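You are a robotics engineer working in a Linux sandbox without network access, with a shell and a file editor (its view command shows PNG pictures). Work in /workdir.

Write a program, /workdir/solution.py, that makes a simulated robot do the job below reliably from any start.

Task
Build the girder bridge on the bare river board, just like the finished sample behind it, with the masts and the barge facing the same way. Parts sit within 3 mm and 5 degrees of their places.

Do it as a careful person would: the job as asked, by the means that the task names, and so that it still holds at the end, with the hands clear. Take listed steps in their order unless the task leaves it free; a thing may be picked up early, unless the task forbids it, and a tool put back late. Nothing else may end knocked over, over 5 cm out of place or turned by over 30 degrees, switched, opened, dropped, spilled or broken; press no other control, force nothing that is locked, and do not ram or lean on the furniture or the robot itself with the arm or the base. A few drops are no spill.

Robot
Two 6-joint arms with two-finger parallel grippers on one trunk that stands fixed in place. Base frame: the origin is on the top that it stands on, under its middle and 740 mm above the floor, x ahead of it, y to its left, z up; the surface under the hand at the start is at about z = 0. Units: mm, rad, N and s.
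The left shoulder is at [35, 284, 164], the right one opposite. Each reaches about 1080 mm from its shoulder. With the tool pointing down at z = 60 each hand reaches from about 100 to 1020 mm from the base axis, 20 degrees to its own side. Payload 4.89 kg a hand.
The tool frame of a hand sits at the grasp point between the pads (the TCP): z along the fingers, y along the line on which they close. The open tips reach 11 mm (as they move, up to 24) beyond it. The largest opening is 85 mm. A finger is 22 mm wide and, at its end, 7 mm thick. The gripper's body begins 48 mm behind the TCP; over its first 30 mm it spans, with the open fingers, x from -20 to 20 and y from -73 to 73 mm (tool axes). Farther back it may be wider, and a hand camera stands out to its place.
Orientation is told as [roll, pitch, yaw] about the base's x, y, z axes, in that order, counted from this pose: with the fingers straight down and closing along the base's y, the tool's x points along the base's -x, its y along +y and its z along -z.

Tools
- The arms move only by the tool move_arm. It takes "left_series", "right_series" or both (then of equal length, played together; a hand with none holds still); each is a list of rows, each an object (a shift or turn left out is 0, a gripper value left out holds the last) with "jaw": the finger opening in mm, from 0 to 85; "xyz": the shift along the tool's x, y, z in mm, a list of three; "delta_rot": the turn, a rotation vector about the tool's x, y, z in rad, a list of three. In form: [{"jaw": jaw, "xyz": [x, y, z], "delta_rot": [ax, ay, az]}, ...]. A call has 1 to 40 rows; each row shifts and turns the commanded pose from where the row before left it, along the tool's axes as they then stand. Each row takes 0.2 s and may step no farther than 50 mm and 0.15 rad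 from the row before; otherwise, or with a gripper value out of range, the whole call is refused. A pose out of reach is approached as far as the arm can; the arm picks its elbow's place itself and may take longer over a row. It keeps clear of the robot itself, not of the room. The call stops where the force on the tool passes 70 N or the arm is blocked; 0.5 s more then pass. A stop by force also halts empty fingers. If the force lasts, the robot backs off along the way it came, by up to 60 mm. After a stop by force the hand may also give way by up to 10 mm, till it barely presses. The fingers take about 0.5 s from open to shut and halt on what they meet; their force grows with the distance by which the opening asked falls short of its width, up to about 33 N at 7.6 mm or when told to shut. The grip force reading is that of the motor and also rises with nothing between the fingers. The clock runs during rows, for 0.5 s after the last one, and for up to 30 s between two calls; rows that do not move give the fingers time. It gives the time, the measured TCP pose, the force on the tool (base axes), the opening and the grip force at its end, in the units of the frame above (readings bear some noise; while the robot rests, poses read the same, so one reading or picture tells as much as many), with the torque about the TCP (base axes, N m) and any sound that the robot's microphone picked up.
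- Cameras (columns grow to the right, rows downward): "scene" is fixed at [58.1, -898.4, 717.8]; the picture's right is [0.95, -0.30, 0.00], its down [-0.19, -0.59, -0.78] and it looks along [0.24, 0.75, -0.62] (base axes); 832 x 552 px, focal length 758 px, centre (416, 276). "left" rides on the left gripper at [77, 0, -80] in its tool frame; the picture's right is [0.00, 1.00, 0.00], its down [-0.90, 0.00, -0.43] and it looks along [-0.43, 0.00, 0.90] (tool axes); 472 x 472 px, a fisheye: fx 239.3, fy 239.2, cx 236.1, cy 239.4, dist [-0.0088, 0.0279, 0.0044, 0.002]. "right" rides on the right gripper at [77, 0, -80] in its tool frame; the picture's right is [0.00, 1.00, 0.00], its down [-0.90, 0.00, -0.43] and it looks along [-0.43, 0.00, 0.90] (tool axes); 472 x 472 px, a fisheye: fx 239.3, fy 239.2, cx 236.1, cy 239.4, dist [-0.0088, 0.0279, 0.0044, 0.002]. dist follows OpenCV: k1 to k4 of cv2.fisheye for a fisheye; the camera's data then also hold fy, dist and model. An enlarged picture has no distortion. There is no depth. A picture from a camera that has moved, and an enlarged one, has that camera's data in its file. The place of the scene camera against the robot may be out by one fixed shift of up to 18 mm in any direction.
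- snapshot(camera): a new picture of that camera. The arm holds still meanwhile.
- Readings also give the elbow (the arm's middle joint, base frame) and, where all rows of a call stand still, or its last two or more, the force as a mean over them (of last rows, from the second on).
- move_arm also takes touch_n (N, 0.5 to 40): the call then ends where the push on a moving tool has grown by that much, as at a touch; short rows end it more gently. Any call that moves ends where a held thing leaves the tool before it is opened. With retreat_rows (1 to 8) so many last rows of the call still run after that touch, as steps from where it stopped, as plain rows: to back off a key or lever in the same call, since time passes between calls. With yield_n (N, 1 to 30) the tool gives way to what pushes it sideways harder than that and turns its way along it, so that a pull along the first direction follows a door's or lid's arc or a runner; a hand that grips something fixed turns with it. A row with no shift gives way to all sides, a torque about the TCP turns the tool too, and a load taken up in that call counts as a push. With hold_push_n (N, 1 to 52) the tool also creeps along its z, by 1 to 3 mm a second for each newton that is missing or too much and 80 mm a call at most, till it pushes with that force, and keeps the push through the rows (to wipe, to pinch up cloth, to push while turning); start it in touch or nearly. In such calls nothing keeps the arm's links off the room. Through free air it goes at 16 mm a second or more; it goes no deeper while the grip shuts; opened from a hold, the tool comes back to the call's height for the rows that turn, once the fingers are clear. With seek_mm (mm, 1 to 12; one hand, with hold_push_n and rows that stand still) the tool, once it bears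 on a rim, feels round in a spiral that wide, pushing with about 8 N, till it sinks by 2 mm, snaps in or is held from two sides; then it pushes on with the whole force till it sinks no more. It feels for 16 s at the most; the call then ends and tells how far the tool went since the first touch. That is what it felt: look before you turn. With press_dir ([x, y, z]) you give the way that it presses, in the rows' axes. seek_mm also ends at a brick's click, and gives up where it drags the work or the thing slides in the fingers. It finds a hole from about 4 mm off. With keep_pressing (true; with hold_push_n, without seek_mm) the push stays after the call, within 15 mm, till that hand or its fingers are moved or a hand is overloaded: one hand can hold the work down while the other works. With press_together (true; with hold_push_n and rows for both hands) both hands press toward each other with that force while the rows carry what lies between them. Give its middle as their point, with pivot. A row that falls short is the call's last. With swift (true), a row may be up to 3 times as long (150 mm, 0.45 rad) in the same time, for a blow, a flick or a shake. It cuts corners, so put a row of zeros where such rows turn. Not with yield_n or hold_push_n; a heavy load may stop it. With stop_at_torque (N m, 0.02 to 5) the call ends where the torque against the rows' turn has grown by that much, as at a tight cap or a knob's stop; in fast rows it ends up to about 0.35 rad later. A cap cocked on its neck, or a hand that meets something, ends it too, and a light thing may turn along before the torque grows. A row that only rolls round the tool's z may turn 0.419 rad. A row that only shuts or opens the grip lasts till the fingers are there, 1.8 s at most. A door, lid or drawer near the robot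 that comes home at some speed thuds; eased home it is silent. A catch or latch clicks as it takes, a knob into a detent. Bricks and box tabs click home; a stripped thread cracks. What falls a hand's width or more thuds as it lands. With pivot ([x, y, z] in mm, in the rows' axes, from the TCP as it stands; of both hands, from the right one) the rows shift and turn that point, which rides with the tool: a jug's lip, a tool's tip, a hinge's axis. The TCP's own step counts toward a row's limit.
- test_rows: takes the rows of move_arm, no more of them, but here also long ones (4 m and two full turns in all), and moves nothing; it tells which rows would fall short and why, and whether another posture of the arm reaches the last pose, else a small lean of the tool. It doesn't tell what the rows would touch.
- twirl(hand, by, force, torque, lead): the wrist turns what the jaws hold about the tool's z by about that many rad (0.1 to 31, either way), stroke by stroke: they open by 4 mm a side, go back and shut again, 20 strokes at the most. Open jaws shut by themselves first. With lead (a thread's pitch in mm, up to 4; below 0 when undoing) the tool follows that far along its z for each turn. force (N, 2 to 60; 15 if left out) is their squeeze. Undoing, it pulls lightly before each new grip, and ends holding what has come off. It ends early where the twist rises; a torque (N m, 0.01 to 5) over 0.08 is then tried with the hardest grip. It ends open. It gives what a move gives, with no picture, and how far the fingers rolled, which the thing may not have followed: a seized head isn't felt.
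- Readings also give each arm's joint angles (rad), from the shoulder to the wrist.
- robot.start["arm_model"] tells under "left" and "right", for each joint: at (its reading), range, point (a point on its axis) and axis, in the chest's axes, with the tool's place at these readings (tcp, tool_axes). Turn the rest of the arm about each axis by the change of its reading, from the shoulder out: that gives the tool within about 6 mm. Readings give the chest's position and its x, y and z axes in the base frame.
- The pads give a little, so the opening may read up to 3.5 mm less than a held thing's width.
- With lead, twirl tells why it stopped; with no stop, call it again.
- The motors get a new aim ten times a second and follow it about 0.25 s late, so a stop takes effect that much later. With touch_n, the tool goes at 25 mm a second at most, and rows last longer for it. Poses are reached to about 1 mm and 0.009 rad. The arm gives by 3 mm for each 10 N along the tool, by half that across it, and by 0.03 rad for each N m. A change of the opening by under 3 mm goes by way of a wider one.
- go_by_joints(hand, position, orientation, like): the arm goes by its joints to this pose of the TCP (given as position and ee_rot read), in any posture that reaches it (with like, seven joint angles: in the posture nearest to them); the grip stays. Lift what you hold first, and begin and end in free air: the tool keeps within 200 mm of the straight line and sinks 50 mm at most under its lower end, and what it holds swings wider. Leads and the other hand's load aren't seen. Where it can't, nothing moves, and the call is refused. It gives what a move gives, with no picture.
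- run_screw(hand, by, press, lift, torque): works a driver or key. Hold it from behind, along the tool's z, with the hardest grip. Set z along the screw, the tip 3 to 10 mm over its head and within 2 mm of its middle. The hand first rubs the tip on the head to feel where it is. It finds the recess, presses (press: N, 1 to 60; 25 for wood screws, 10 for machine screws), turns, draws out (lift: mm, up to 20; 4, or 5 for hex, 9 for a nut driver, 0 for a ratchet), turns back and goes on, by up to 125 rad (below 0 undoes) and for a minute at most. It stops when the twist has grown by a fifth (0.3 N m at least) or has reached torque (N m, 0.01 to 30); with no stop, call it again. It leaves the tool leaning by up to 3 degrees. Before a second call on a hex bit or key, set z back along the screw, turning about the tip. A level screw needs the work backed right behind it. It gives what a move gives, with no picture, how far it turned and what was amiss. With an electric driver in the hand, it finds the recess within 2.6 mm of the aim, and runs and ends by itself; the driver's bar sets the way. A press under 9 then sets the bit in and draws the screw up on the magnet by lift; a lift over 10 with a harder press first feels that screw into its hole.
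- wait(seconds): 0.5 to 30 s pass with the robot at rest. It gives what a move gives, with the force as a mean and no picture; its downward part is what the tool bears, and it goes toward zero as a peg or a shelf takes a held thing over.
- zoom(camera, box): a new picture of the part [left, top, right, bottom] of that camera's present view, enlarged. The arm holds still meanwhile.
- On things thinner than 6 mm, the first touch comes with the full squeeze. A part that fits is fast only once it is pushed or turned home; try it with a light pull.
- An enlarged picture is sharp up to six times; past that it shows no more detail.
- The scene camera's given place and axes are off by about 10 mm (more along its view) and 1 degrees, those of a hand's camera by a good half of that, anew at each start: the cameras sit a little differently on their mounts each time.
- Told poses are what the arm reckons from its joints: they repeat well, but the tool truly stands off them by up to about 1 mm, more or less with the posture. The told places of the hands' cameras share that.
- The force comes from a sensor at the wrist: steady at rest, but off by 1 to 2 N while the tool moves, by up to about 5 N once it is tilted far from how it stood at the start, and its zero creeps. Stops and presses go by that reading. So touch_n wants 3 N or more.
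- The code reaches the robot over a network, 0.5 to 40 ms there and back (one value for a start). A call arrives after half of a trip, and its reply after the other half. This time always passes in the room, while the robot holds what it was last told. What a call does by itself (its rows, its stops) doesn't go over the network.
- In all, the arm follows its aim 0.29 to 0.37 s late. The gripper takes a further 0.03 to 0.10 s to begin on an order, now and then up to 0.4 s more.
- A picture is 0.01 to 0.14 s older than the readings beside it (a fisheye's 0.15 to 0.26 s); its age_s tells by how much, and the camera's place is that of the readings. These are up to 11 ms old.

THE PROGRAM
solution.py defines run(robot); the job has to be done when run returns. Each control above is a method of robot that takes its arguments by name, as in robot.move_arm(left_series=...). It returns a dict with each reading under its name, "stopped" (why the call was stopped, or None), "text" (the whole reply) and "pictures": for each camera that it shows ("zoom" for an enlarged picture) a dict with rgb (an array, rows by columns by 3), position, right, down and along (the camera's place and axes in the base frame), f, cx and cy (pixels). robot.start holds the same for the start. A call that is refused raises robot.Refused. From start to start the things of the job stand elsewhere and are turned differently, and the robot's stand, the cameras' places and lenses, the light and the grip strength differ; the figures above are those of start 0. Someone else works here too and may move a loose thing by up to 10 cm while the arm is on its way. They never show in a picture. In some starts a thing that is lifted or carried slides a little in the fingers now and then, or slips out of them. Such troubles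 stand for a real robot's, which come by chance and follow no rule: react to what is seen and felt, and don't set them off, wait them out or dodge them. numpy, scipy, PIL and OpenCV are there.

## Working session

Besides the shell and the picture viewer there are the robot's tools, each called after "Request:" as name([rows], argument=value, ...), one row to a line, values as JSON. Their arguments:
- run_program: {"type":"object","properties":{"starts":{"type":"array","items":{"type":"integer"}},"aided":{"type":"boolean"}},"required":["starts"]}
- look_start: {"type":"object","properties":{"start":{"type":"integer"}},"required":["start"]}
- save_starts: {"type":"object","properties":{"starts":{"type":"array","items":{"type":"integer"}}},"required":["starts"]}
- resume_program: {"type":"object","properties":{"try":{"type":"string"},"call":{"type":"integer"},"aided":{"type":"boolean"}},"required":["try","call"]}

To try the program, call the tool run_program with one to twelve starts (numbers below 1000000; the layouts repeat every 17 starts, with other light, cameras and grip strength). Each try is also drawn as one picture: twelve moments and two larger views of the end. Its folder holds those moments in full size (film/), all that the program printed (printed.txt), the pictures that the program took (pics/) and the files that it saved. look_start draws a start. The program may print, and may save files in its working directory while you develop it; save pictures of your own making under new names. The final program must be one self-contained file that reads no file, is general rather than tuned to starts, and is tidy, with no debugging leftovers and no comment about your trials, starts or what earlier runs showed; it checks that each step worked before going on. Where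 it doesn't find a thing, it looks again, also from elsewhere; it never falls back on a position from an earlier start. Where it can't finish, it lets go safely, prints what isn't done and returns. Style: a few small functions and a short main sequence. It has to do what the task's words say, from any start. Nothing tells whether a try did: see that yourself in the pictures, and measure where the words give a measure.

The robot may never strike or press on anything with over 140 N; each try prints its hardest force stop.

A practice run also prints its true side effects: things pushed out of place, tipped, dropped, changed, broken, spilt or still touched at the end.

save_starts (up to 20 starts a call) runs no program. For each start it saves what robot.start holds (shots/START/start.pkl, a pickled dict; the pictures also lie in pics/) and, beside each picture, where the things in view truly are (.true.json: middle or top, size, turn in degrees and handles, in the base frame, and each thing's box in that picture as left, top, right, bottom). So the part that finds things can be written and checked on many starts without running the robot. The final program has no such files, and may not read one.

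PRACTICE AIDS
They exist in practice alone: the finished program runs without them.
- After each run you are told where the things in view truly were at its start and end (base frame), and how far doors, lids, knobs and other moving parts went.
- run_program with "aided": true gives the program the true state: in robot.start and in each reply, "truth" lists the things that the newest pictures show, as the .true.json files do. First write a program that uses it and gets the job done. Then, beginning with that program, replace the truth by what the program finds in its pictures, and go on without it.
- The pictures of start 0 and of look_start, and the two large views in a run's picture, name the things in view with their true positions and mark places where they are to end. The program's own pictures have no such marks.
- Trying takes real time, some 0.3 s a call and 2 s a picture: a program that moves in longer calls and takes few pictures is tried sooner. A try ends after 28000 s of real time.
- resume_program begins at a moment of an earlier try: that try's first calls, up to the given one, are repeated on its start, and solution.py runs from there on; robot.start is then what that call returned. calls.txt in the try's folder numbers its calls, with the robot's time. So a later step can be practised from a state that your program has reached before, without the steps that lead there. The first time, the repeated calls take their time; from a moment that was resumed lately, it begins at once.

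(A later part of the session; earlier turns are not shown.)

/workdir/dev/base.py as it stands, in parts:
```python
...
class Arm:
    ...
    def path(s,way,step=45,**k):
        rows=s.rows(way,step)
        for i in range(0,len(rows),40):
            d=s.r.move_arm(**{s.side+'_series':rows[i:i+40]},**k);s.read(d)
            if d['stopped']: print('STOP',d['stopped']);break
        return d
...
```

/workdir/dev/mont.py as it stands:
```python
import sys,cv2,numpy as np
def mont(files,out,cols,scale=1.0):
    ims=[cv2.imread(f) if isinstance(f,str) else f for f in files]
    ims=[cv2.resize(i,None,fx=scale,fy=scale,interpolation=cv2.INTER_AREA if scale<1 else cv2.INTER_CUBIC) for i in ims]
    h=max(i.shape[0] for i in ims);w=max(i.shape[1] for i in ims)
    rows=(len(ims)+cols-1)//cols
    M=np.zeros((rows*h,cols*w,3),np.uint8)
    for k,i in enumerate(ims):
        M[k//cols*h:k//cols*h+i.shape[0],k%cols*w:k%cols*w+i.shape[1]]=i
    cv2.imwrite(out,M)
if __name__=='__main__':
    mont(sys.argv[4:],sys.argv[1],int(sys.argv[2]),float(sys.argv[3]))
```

View /tmp/m.png

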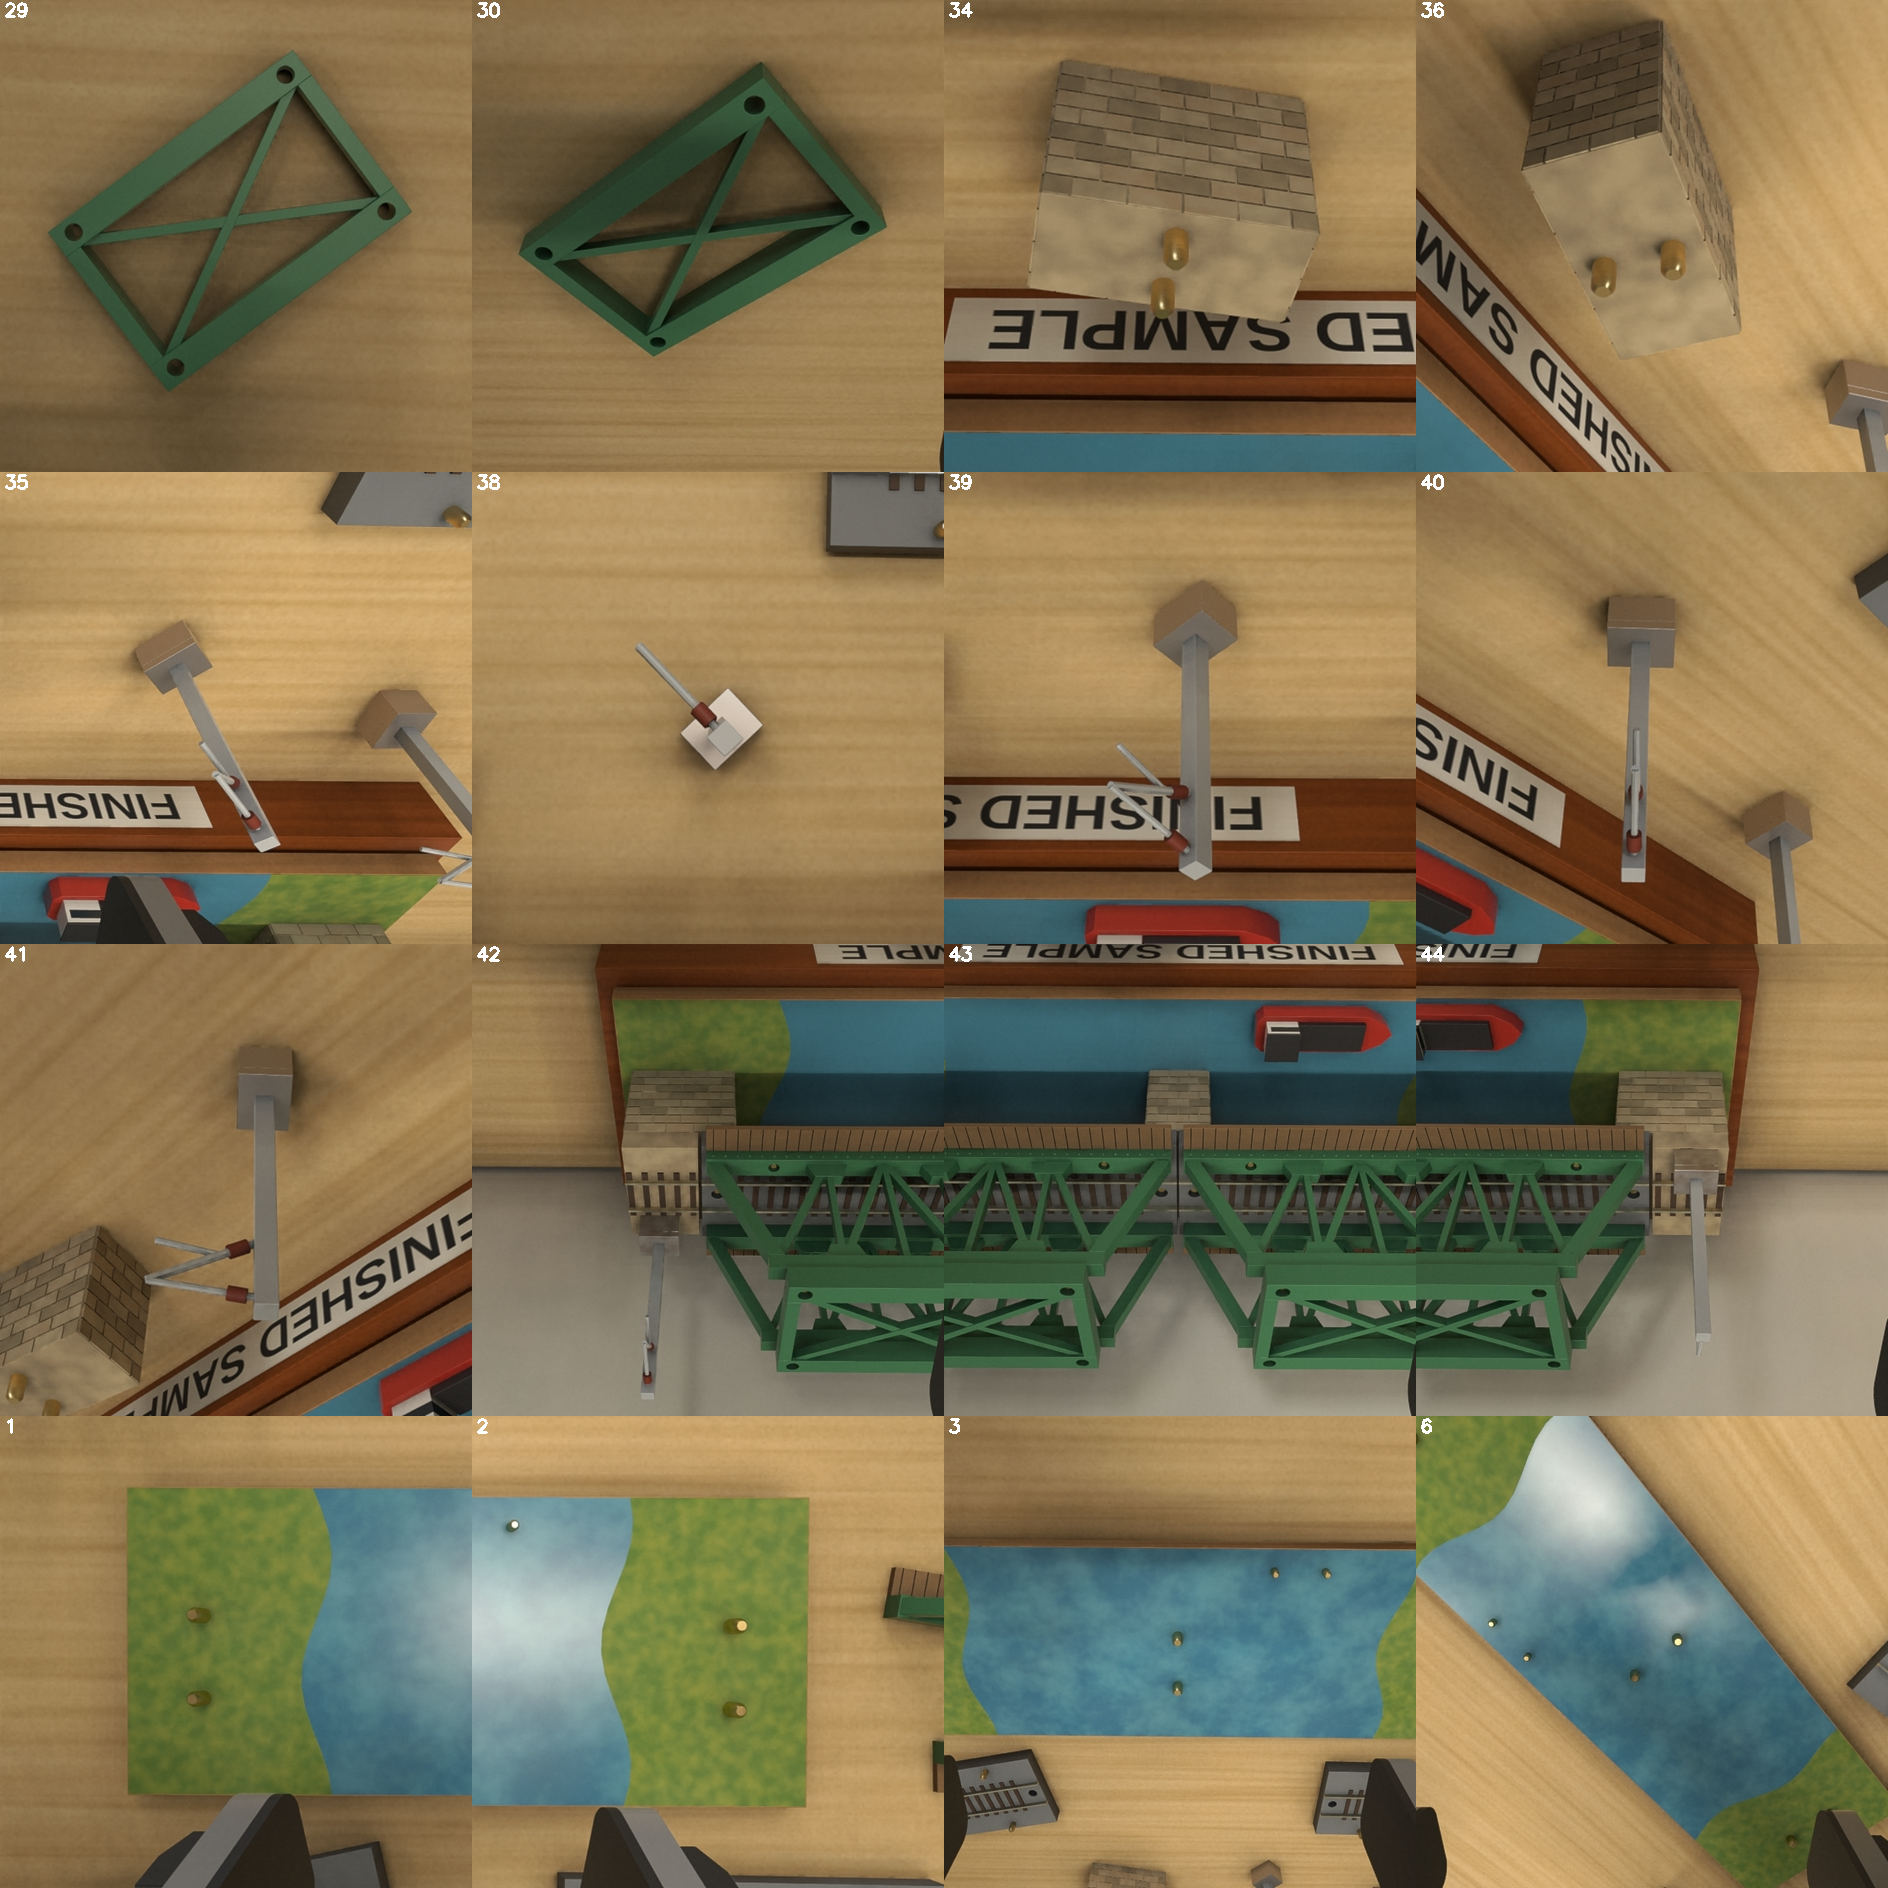

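```bash
cd /workdir; cat > dev/sift_ba.py <<'E'
import pickle,cv2,numpy as np,sys
from scipy.spatial.transform import Rotation as Rot
from scipy.optimize import least_squares
O=pickle.load(open(sys.argv[1],'rb'))
sift=cv2.SIFT_create(contrastThreshold=0.012)
F=[]
for o in O:
    c=o['pic'];g=cv2.cvtColor(c['rgb'],cv2.COLOR_RGB2GRAY)
    k,d=sift.detectAndCompute(g,None);uv=np.array([x.pt for x in k])
    F.append((uv,d))
    o['C']=np.c_[c['right'],c['down'],c['along']]
    print(o['name'],len(uv),(o['R'].T@(c['position']-o['p'])).round(2),np.degrees(Rot.from_matrix(o['R'].T@o['C']).as_rotvec()).round(2))
def rays(i,uv,x):
    c=O[i]['pic'];C=O[i]['C']
    d=np.c_[(uv[:,0]-c['cx'])/c['f'],(uv[:,1]-c['cy'])/c['f'],np.ones(len(uv))];d/=np.linalg.norm(d,axis=1)[:,None]
    return c['position']+C@x[:3],d@(C@Rot.from_rotvec(x[3:6]).as_matrix()).T
def gap(i,j,a,b,x):
    p,d=rays(i,a,x);q,e=rays(j,b,x);n=np.cross(d,e);nn=np.linalg.norm(n,axis=1)
    t=np.einsum('ij,ij->i',np.cross(q-p,e),n)/nn**2
    return n@(q-p)/nn,p+t[:,None]*d
M=[];bf=cv2.BFMatcher()
for i in range(len(O)):
    for j in range(i):
        if np.linalg.norm(O[i]['pic']['position']-O[j]['pic']['position'])<30: continue
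        m=[a for a,b in bf.knnMatch(F[i][1],F[j][1],k=2) if a.distance<0.65*b.distance]
        if len(m)<6: continue
        a=F[i][0][[x.queryIdx for x in m]];b=F[j][0][[x.trainIdx for x in m]]
        g,P=gap(i,j,a,b,np.zeros(6));ok=(abs(g)<14)&(P[:,2]>-25)&(P[:,2]<100)
        if ok.sum()>=6: M.append((i,j,a[ok],b[ok]))
print(len(M),sum(len(m[2]) for m in M))
f=lambda x:np.concatenate([gap(*m,x)[0] for m in M])
x=np.zeros(6)
for s in (3,1,.3):
    r=least_squares(f,x,loss='cauchy',f_scale=s,x_scale=[1,1,1,.003,.003,.003]);x=r.x;print(x[:3].round(2),np.degrees(x[3:]).round(3),np.median(abs(r.fun)))
for m in M:
    g,P=gap(*m,x);ok=abs(g-np.median(g))<.6
    print(m[:2],len(g),np.median(g).round(2),g[ok].std().round(2),np.percentile(P[ok,2],[10,50,90]).round(1))
np.save(sys.argv[1]+'.cal.npy',x)
E
python3 dev/sift_ba.py runs/004_start0/ex.pkl | tail -90
```

```text
board 460 [ 76.56   0.96 -81.33] [-19.89 -19.97  88.42]
boardR 350 [ 76.56   0.96 -81.33] [-19.89 -19.97  88.42]
boardL 499 [ 76.56   0.96 -81.33] [-19.89 -19.97  88.42]
board 819 [ 76.11   0.78 -80.79] [-19.88 -19.97  88.36]
board 828 [ 75.58  -0.49 -80.65] [-19.99 -19.95  88.52]
board 664 [ 77.41   1.32 -80.79] [-19.97 -20.14  88.45]
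board 607 [ 7.827e+01  3.000e-02 -8.073e+01] [-19.99 -20.18  88.43]
board 545 [ 77.96  -0.27 -80.67] [-20.02 -20.04  88.4 ]
deck 585 [ 76.74   0.83 -81.03] [-19.94 -19.97  88.49]
abut 520 [ 76.74   0.83 -81.03] [-19.94 -19.97  88.49]
barge 113 [ 76.74   0.83 -81.03] [-19.94 -19.97  88.49]
deck 1009 [ 75.79   0.82 -80.83] [-19.87 -20.02  88.43]
abut 790 [ 75.79   0.82 -80.83] [-19.87 -20.02  88.43]
barge 392 [ 75.79   0.82 -80.83] [-19.87 -20.02  88.43]
deck 803 [ 75.97  -0.67 -80.73] [-20.03 -19.93  88.42]
abut 375 [ 75.97  -0.67 -80.73] [-20.03 -19.93  88.42]
barge 230 [ 75.97  -0.67 -80.73] [-20.03 -19.93  88.42]
abut 301 [ 76.69   0.55 -81.38] [-19.91 -19.88  88.51]
barge 179 [ 76.69   0.55 -81.38] [-19.91 -19.88  88.51]
abut 838 [ 76.04   1.13 -80.68] [-19.91 -19.98  88.46]
barge 459 [ 76.04   1.13 -80.68] [-19.91 -19.98  88.46]
abut 570 [ 77.03   1.27 -80.95] [-19.83 -20.12  88.42]
barge 271 [ 77.03   1.27 -80.95] [-19.83 -20.12  88.42]
abut 920 [ 75.56  -0.53 -80.15] [-19.91 -19.95  88.49]
barge 345 [ 75.56  -0.53 -80.15] [-19.91 -19.95  88.49]
girder 332 [ 76.69   0.73 -81.38] [-19.84 -19.94  88.42]
girder 831 [ 75.84   1.05 -80.88] [-19.85 -19.98  88.4 ]
girder 770 [ 77.39  -0.97 -80.91] [-19.99 -20.    88.51]
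girder 717 [ 75.93  -0.58 -80.76] [-19.98 -19.83  88.46]
brace 219 [ 76.44   1.26 -80.96] [-19.89 -19.97  88.47]
brace 340 [ 75.87   1.32 -80.16] [-19.88 -20.08  88.41]
brace 290 [ 77.2    0.85 -80.83] [-19.98 -20.01  88.44]
pier 137 [ 76.58   1.03 -81.36] [-19.93 -19.99  88.44]
mast 564 [ 76.58   1.03 -81.36] [-19.93 -19.99  88.44]
pier 479 [ 75.89   0.96 -80.51] [-19.84 -19.99  88.41]
mast 721 [ 75.89   0.96 -80.51] [-19.84 -19.98  88.41]
pier 620 [ 75.53  -0.33 -80.66] [-19.99 -19.91  88.51]
mast 650 [ 75.53  -0.33 -80.66] [-19.99 -19.91  88.51]
mast 129 [ 76.58   1.03 -80.96] [-19.93 -19.96  88.45]
mast 404 [ 75.91   1.07 -80.63] [-19.84 -19.99  88.44]
mast 459 [ 75.33   0.18 -80.31] [-19.88 -19.95  88.48]
mast 655 [ 76.87   0.99 -81.02] [-19.96 -20.    88.43]
sample 878 [ 75.8    1.15 -80.49] [-19.94 -20.01  88.43]
sample 1185 [ 75.83   0.96 -80.38] [-19.9  -20.06  88.43]
sample 868 [ 75.7    0.88 -80.45] [-19.92 -19.96  88.47]
69 726
[3.61 0.63 4.82] [-0.732 -0.052 -0.351] 0.30370774892512575
[3.95 1.22 4.45] [-0.629 -0.1   -0.376] 0.2594706206714317
[4.04 1.44 4.34] [-0.594 -0.113 -0.375] 0.2543365251824554
(3, 2) 8 0.22 0.17 [ 9.3 13.3 13.7]
(4, 0) 11 -0.01 0.12 [1.1 1.4 2.9]
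(4, 2) 51 0.03 0.18 [12.9 13.3 13.9]
(4, 3) 24 0.12 0.21 [ 1.  13.2 14.2]
(5, 2) 6 -0.07 0.13 [ 1.3  7.5 13.8]
(5, 3) 16 -0.05 0.18 [10.3 13.2 24. ]
(5, 4) 8 -0.12 0.11 [ 1.3  1.5 14. ]
(6, 2) 10 0.12 0.13 [13.6 14.  14.7]
(6, 3) 7 0.17 0.27 [ 1.1  7.3 16.3]
(6, 4) 6 0.15 0.15 [1.3 1.5 7.6]
(6, 5) 11 -0.22 0.24 [ 1.1 13.3 14.6]
(7, 2) 18 -0.04 0.12 [13.  13.4 13.9]
(7, 4) 7 -0.17 0.19 [ 1.   7.3 13.5]
(7, 5) 21 -0.18 0.22 [ 1.5  2.1 13.7]
(11, 8) 8 0.2 0.06 [ 8.6 13.5 13.6]
(14, 8) 21 0.09 0.16 [ 1.  13.  13.2]
(14, 11) 10 0.05 0.09 [ 1.  13.2 13.5]
(16, 10) 6 -9.99 0.26 [-5.9  8.9 23.7]
(17, 15) 6 -0.27 0.09 [12.1 13.9 13.9]
numpy/_core/_methods.py:222: RuntimeWarning: Degrees of freedom <= 0 for slice
  ret = _var(a, axis=axis, dtype=dtype, out=out, ddof=ddof,
numpy/_core/_methods.py:180: RuntimeWarning: invalid value encountered in divide
  arrmean = um.true_divide(arrmean, div, out=arrmean,
numpy/_core/_methods.py:214: RuntimeWarning: invalid value encountered in scalar divide
  ret = ret.dtype.type(ret / rcount)
Traceback (most recent call last):
  File "/workdir/dev/sift_ba.py", line 37, in <module>
    print(m[:2],len(g),np.median(g).round(2),g[ok].std().round(2),np.percentile(P[ok,2],[10,50,90]).round(1))
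                                                                  ~~~~~~~~~~~~~^^^^^^^^^^^^^^^^^^^^
IndexError: index -1 is out of bounds for axis 0 with size 0
```

```bash
cd /workdir; cat > /tmp/a.py <<'E'
import pickle,numpy as np
from scipy.spatial.transform import Rotation as Rot
np.set_printoptions(suppress=True,precision=2,linewidth=200)
O=pickle.load(open('runs/004_start0/ex.pkl','rb'))
U=[];last=None
for o in O:
    if last is not None and (o['p']==last).all(): continue
    last=o['p'];U.append(o)
A=[];b=[]
for o in U:
    A.append(np.c_[o['R'],np.eye(3)]);b.append(o['pic']['position']-o['p'])
x=np.linalg.lstsq(np.vstack(A),np.concatenate(b),rcond=None)[0];print(x)
for o,a,bb in zip(U,A,b): print(o['name'],o['p'],bb-o['R']@[77,0,-80],bb-a@x,o['q'])
E
python3 /tmp/a.py
```

```text
[ 76.94   0.03 -79.91   0.85   0.9    0.94]
board [314.2 -50.4 205.2] [0.97 0.96 1.02] [0.11 0.03 0.19] [0.538, 0.077, 0.0, 1.82, 1.511, 1.347, 0.497]
board [212.9 -50.5 196.4] [0.83 0.78 0.86] [-0.09 -0.15  0.01] [0.874, -0.223, 0.0, 2.175, 2.0, 1.63, 0.871]
board [261.3 -96.9 200.9] [0.94 1.17 0.65] [ 0.1   0.21 -0.2 ] [0.658, -0.269, 0.0, 2.182, 1.915, 1.578, -0.565]
board [260.9  -2.9 200.5] [1.1  0.84 0.79] [ 0.2  -0.02 -0.05] [0.826, -0.049, 0.0, 2.0, 1.951, 1.567, 2.046]
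board [281.3 -33.  202.2] [0.84 0.92 0.78] [ 0.    0.09 -0.07] [0.757, -0.108, 0.0, 2.059, 1.988, 1.592, 3.058]
board [285.3 -33.5 203.4] [0.41 0.88 0.7 ] [-0.42  0.04 -0.14] [0.749, -0.11, 0.0, 2.063, 1.998, 1.587, 3.058]
deck [ 438.7 -212.6  134.4] [0.67 0.83 0.82] [-0.19 -0.1  -0.01] [0.147, 0.171, 0.0, 1.897, 1.63, 1.506, 0.136]
deck [ 361.2 -212.9  131.9] [1.06 0.82 1.02] [ 0.14 -0.11  0.17] [0.257, -0.286, 0.0, 2.443, 2.318, 1.614, 0.255]
deck [ 396.7 -255.   132.8] [0.82 0.77 0.89] [-0.01 -0.21  0.03] [-0.028, -0.255, 0.0, 2.381, 2.15, 1.403, -1.421]
abut [ 452.6 -343.8  139.5] [0.87 0.55 1.12] [ 0.01 -0.38  0.29] [-0.119, 0.113, 0.0, 1.95, 1.621, 1.62, -0.113]
abut [ 366.5 -344.3  133.8] [0.67 1.14 0.96] [-0.26  0.21  0.09] [-0.269, -0.616, 0.0, 2.67, 2.388, 1.485, -0.258]
abut [ 401.9 -306.1  137.9] [1.11 0.68 0.92] [ 0.2  -0.16  0.06] [0.11, -0.215, 0.0, 2.36, 2.206, 1.815, 1.328]
abut [ 402.6 -382.   138. ] [0.96 1.09 0.51] [ 0.12  0.1  -0.35] [-0.489, -0.367, 0.0, 2.429, 2.026, 1.319, -1.714]
girder [ 351.6 -384.1  169.5] [0.87 0.73 1.12] [ 0.01 -0.2   0.29] [-0.255, -0.187, 0.0, 2.154, 1.536, 1.679, -0.229]
girder [ 268.6 -385.   157.8] [0.99 1.04 1.07] [0.07 0.11 0.21] [-0.698, -1.124, 0.0, 2.602, 1.609, 1.459, -0.689]
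girder [ 365.1 -391.8  161.3] [0.97 0.63 0.77] [ 0.2  -0.27 -0.1 ] [-0.361, -0.297, 0.0, 2.26, 1.716, 1.571, -3.06]
girder [ 303.8 -418.4  169. ] [0.89 0.74 0.84] [ 0.05 -0.23 -0.01] [-0.672, -0.754, 0.0, 2.48, 1.698, 1.492, -1.888]
brace [ 536.3 -474.3  102.4] [0.86 1.29 0.65] [ 0.    0.35 -0.18] [-0.323, 0.33, 0.0, 1.789, 1.709, 1.712, -0.335]
brace [ 489.4 -478.5  100.9] [1.06 1.32 0.43] [ 0.13  0.39 -0.43] [-0.524, -0.066, 0.0, 2.414, 2.567, 1.447, -0.506]
brace [ 517.3 -461.1  103.9] [0.71 0.54 0.81] [-0.19 -0.3  -0.04] [-0.353, 0.063, 0.0, 2.196, 2.318, 1.634, 0.864]
pier [524.3 -89.7 150.7] [0.96 1.02 1.05] [0.1  0.09 0.22] [0.319, 0.45, 0.0, 1.477, 1.503, 1.431, 0.29]
pier [433.5 -89.3 140.9] [0.87 0.96 0.86] [-0.06  0.03 -0.01] [0.538, 0.051, 0.0, 2.206, 2.555, 1.742, 0.511]
pier [ 465.8 -128.9  145.6] [0.91 0.92 1.01] [ 0.05 -0.06  0.15] [0.26, 0.014, 0.0, 2.176, 2.374, 1.393, -0.773]
mast [504.3  10.2 158.1] [0.79 1.03 0.69] [-0.08  0.1  -0.14] [0.473, 0.534, 0.0, 1.333, 1.47, 1.375, 0.435]
mast [412.7  11.2 148.6] [0.82 1.06 0.96] [-0.11  0.13  0.09] [0.742, 0.183, 0.0, 2.014, 2.452, 1.796, 0.716]
mast [429.1 -28.9 149.3] [0.91 1.17 0.86] [ 0.02  0.18 -0.02] [0.524, 0.08, 0.0, 2.159, 2.574, 1.489, -0.248]
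mast [436.2  44.9 153.4] [0.61 0.8  1.01] [-0.31 -0.07  0.15] [0.768, 0.344, 0.0, 1.695, 2.04, 1.826, 1.546]
sample [ 500.8 -200.5  252.5] [0.97 1.14 0.86] [ 0.04  0.21 -0.01] [0.227, -0.147, 0.0, 2.072, 2.258, 1.649, 0.218]
sample [502.2 -50.2 252.8] [0.97 0.96 0.76] [ 0.03  0.03 -0.11] [0.532, 0.082, 0.0, 1.845, 2.229, 1.737, 0.504]
sample [502.7  99.6 252.2] [1.07 0.88 0.86] [ 0.13 -0.05 -0.02] [0.75, 0.349, 0.0, 1.503, 2.108, 1.806, 0.719]
```

```bash
cd /workdir; cat > dev/rect.py <<'E'
import pickle,cv2,numpy as np,sys
from scipy.spatial.transform import Rotation as Rot
sys.path.insert(0,'dev')
from mont import mont
O=pickle.load(open('runs/004_start0/ex.pkl','rb'))
X=np.r_[4.04,1.44,4.34,np.radians([-.594,-.113,-.375])]
def cam(i):
    c=O[i]['pic'];C=np.c_[c['right'],c['down'],c['along']]
    return c['position']-[.85,.9,.94]+C@X[:3],C@Rot.from_rotvec(X[3:]).as_matrix(),c
def rect(i,pos,yaw,plane,val,ur,vr,s=6,grid=10):
    p,C,c=cam(i);R=Rot.from_euler('z',yaw,degrees=True).as_matrix()
    u,v=np.meshgrid(np.arange(ur[0],ur[1],1/s),np.arange(vr[1],vr[0],-1/s));w=u*0+val
    P=np.stack({'z':(u,v,w),'y':(u,w,v),'x':(w,u,v)}[plane],-1)@R.T+[*pos,0.2]
    q=(P-p)@C
    im=cv2.remap(c['rgb'][...,::-1].copy(),(c['cx']+c['f']*q[...,0]/q[...,2]).astype('f'),(c['cy']+c['f']*q[...,1]/q[...,2]).astype('f'),cv2.INTER_CUBIC)
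    im=(255*(im/255.)**.7).astype('uint8');g=im.copy()
    for a in range(int(np.ceil(ur[0]/grid))*grid,ur[1],grid):
        x=int(round((a-ur[0])*s));cv2.line(g,(x,0),(x,9999),(255,0,0),1);cv2.putText(im,str(a),(x+1,10),0,.35,(0,0,0),1)
    for a in range(int(np.ceil(vr[0]/grid))*grid,vr[1],grid):
        y=int(round((vr[1]-a)*s));cv2.line(g,(0,y),(9999,y),(255,0,0),1);cv2.putText(im,str(a),(0,y-1),0,.35,(0,0,0),1)
    im=cv2.addWeighted(im,.7,g,.3,0);cv2.putText(im,f'{i} {plane}={val}',(30,30),0,.5,(255,255,255),1)
    return im
if __name__=='__main__':
    G=([316,-384],84)
    mont([rect(25,*G,'z',62,(-78,78),(-22,22)),rect(25,*G,'z',4,(-78,78),(-22,22)),rect(26,*G,'y',10,(-78,78),(-5,75)),rect(27,*G,'y',0,(-78,78),(-5,75)),
      rect(8,[404,-213],-78,'z',9,(-78,78),(-40,40)),rect(29,[523,-478],129,'z',9,(-78,78),(-40,40))],'/tmp/m.png',2)
E
python3 dev/rect.py
```

```text
(no output)
```

View /tmp/m.png

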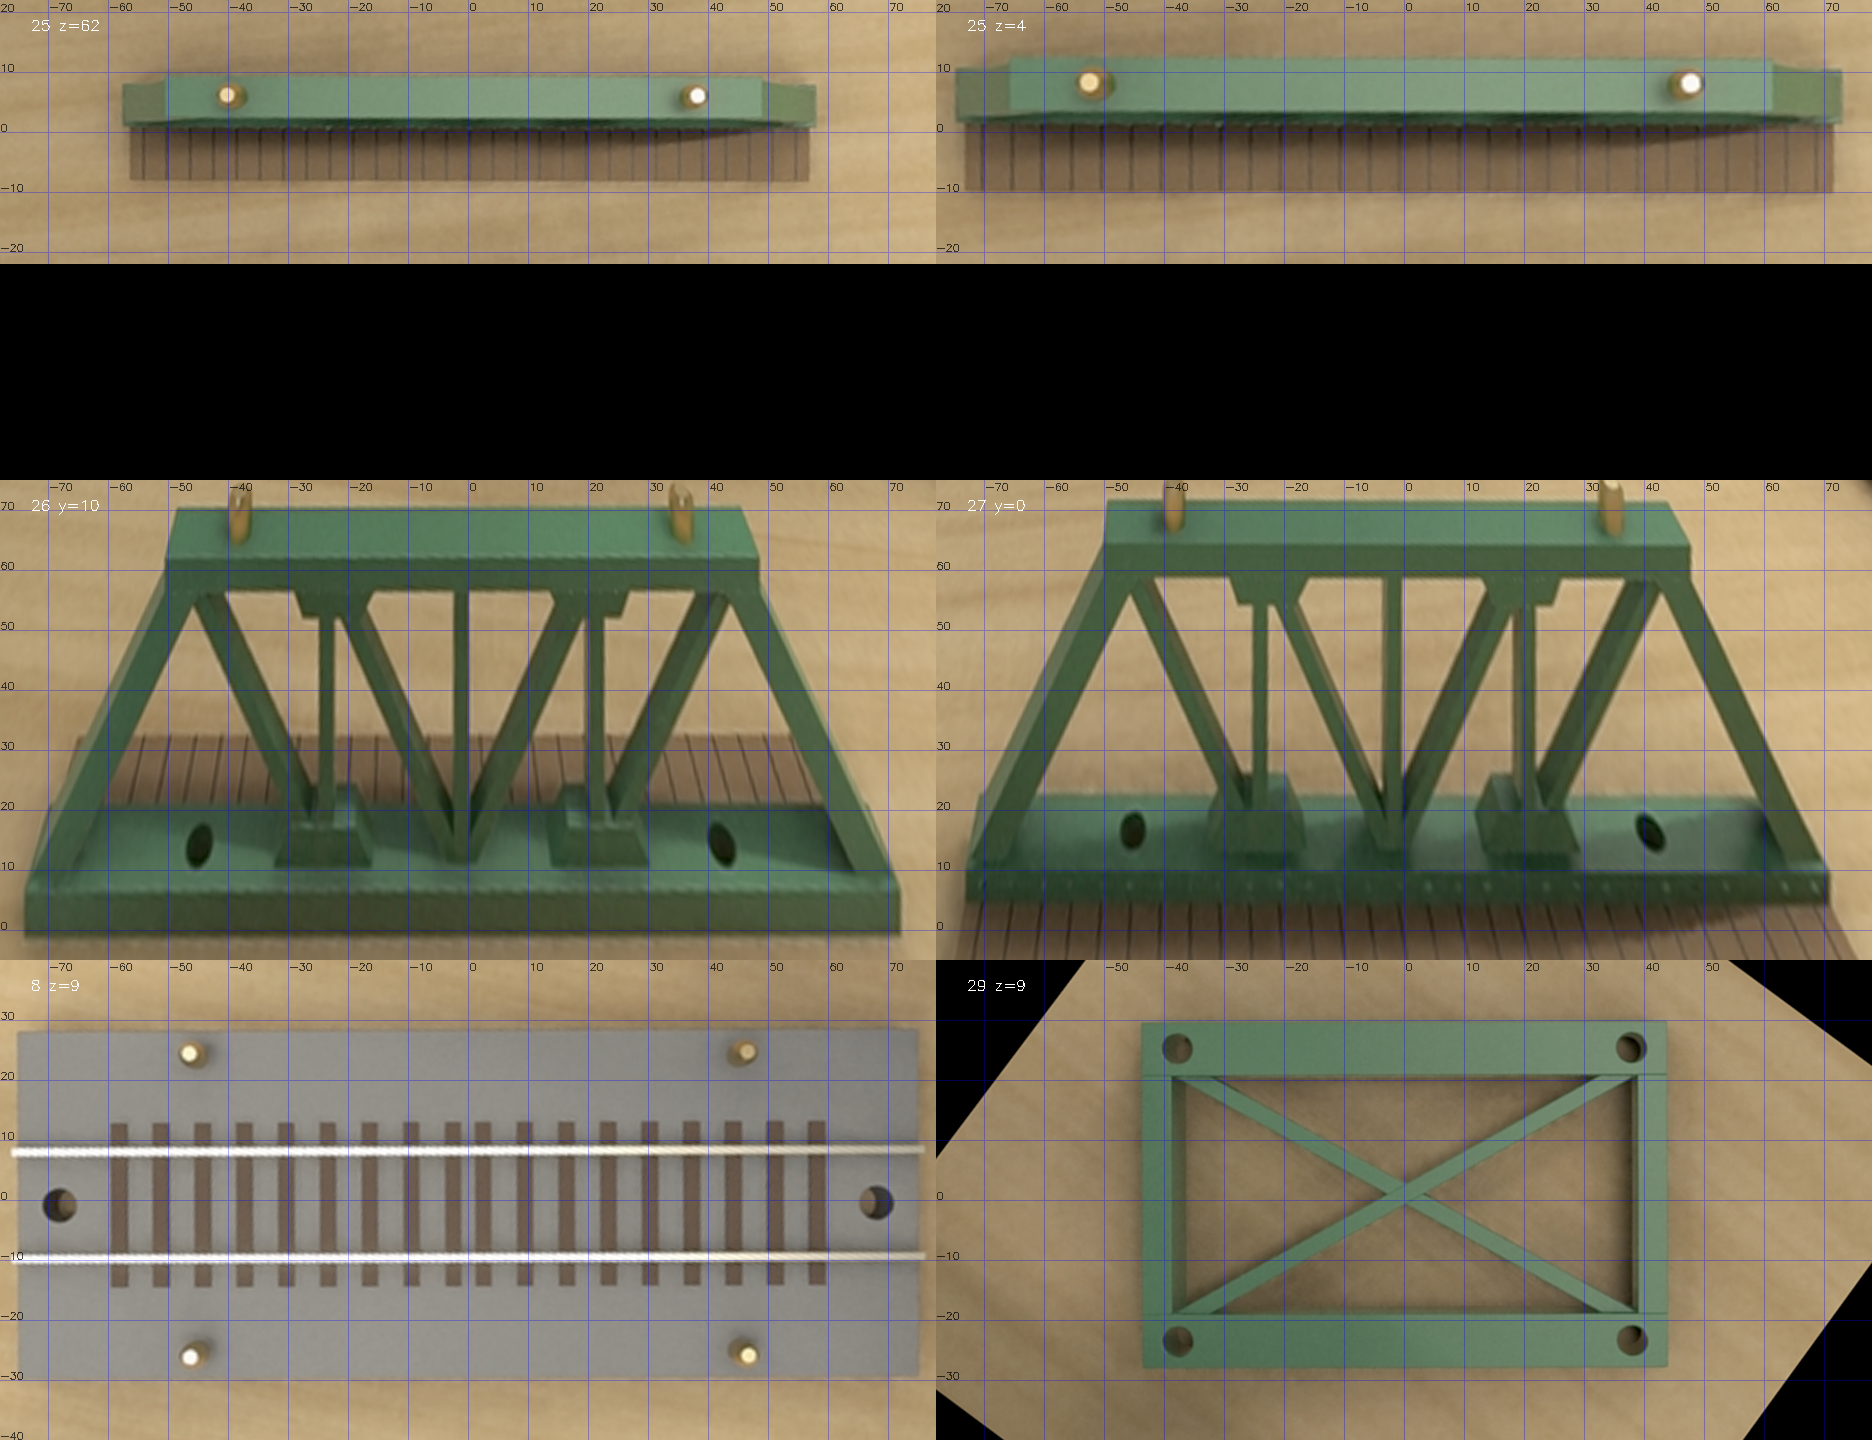

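```bash
cd /workdir; cat > /tmp/a.py <<'E'
import sys;sys.path.insert(0,'dev')
from rect import *
A=([416,-344],125);M=([469,11],-46);B=([484,-284],96);P=([489,-89],169);W=([279,-50],-90)
r=(-38,38)
mont([rect(17,*A,'z',53,r,r),rect(23,*A,'y',28,r,(-5,71)),rect(32,*P,'z',44,r,r),rect(34,*P,'x',14,r,(-5,71)),
rect(38,*M,'z',12,r,r),rect(41,*M,'x',0,r,(15,91)),rect(41,*M,'x',-9,r,(-5,71)),rect(18,*B,'z',8,r,r),
rect(20,*B,'y',9,r,(-10,66)),rect(13,*B,'z',19,r,r),rect(2,*W,'z',12,(-195,-119),r),rect(0,*W,'z',12,(-86,-10),(-65,11))],'/tmp/m.png',4)
E
python3 /tmp/a.py
```

```text
(no output)
```

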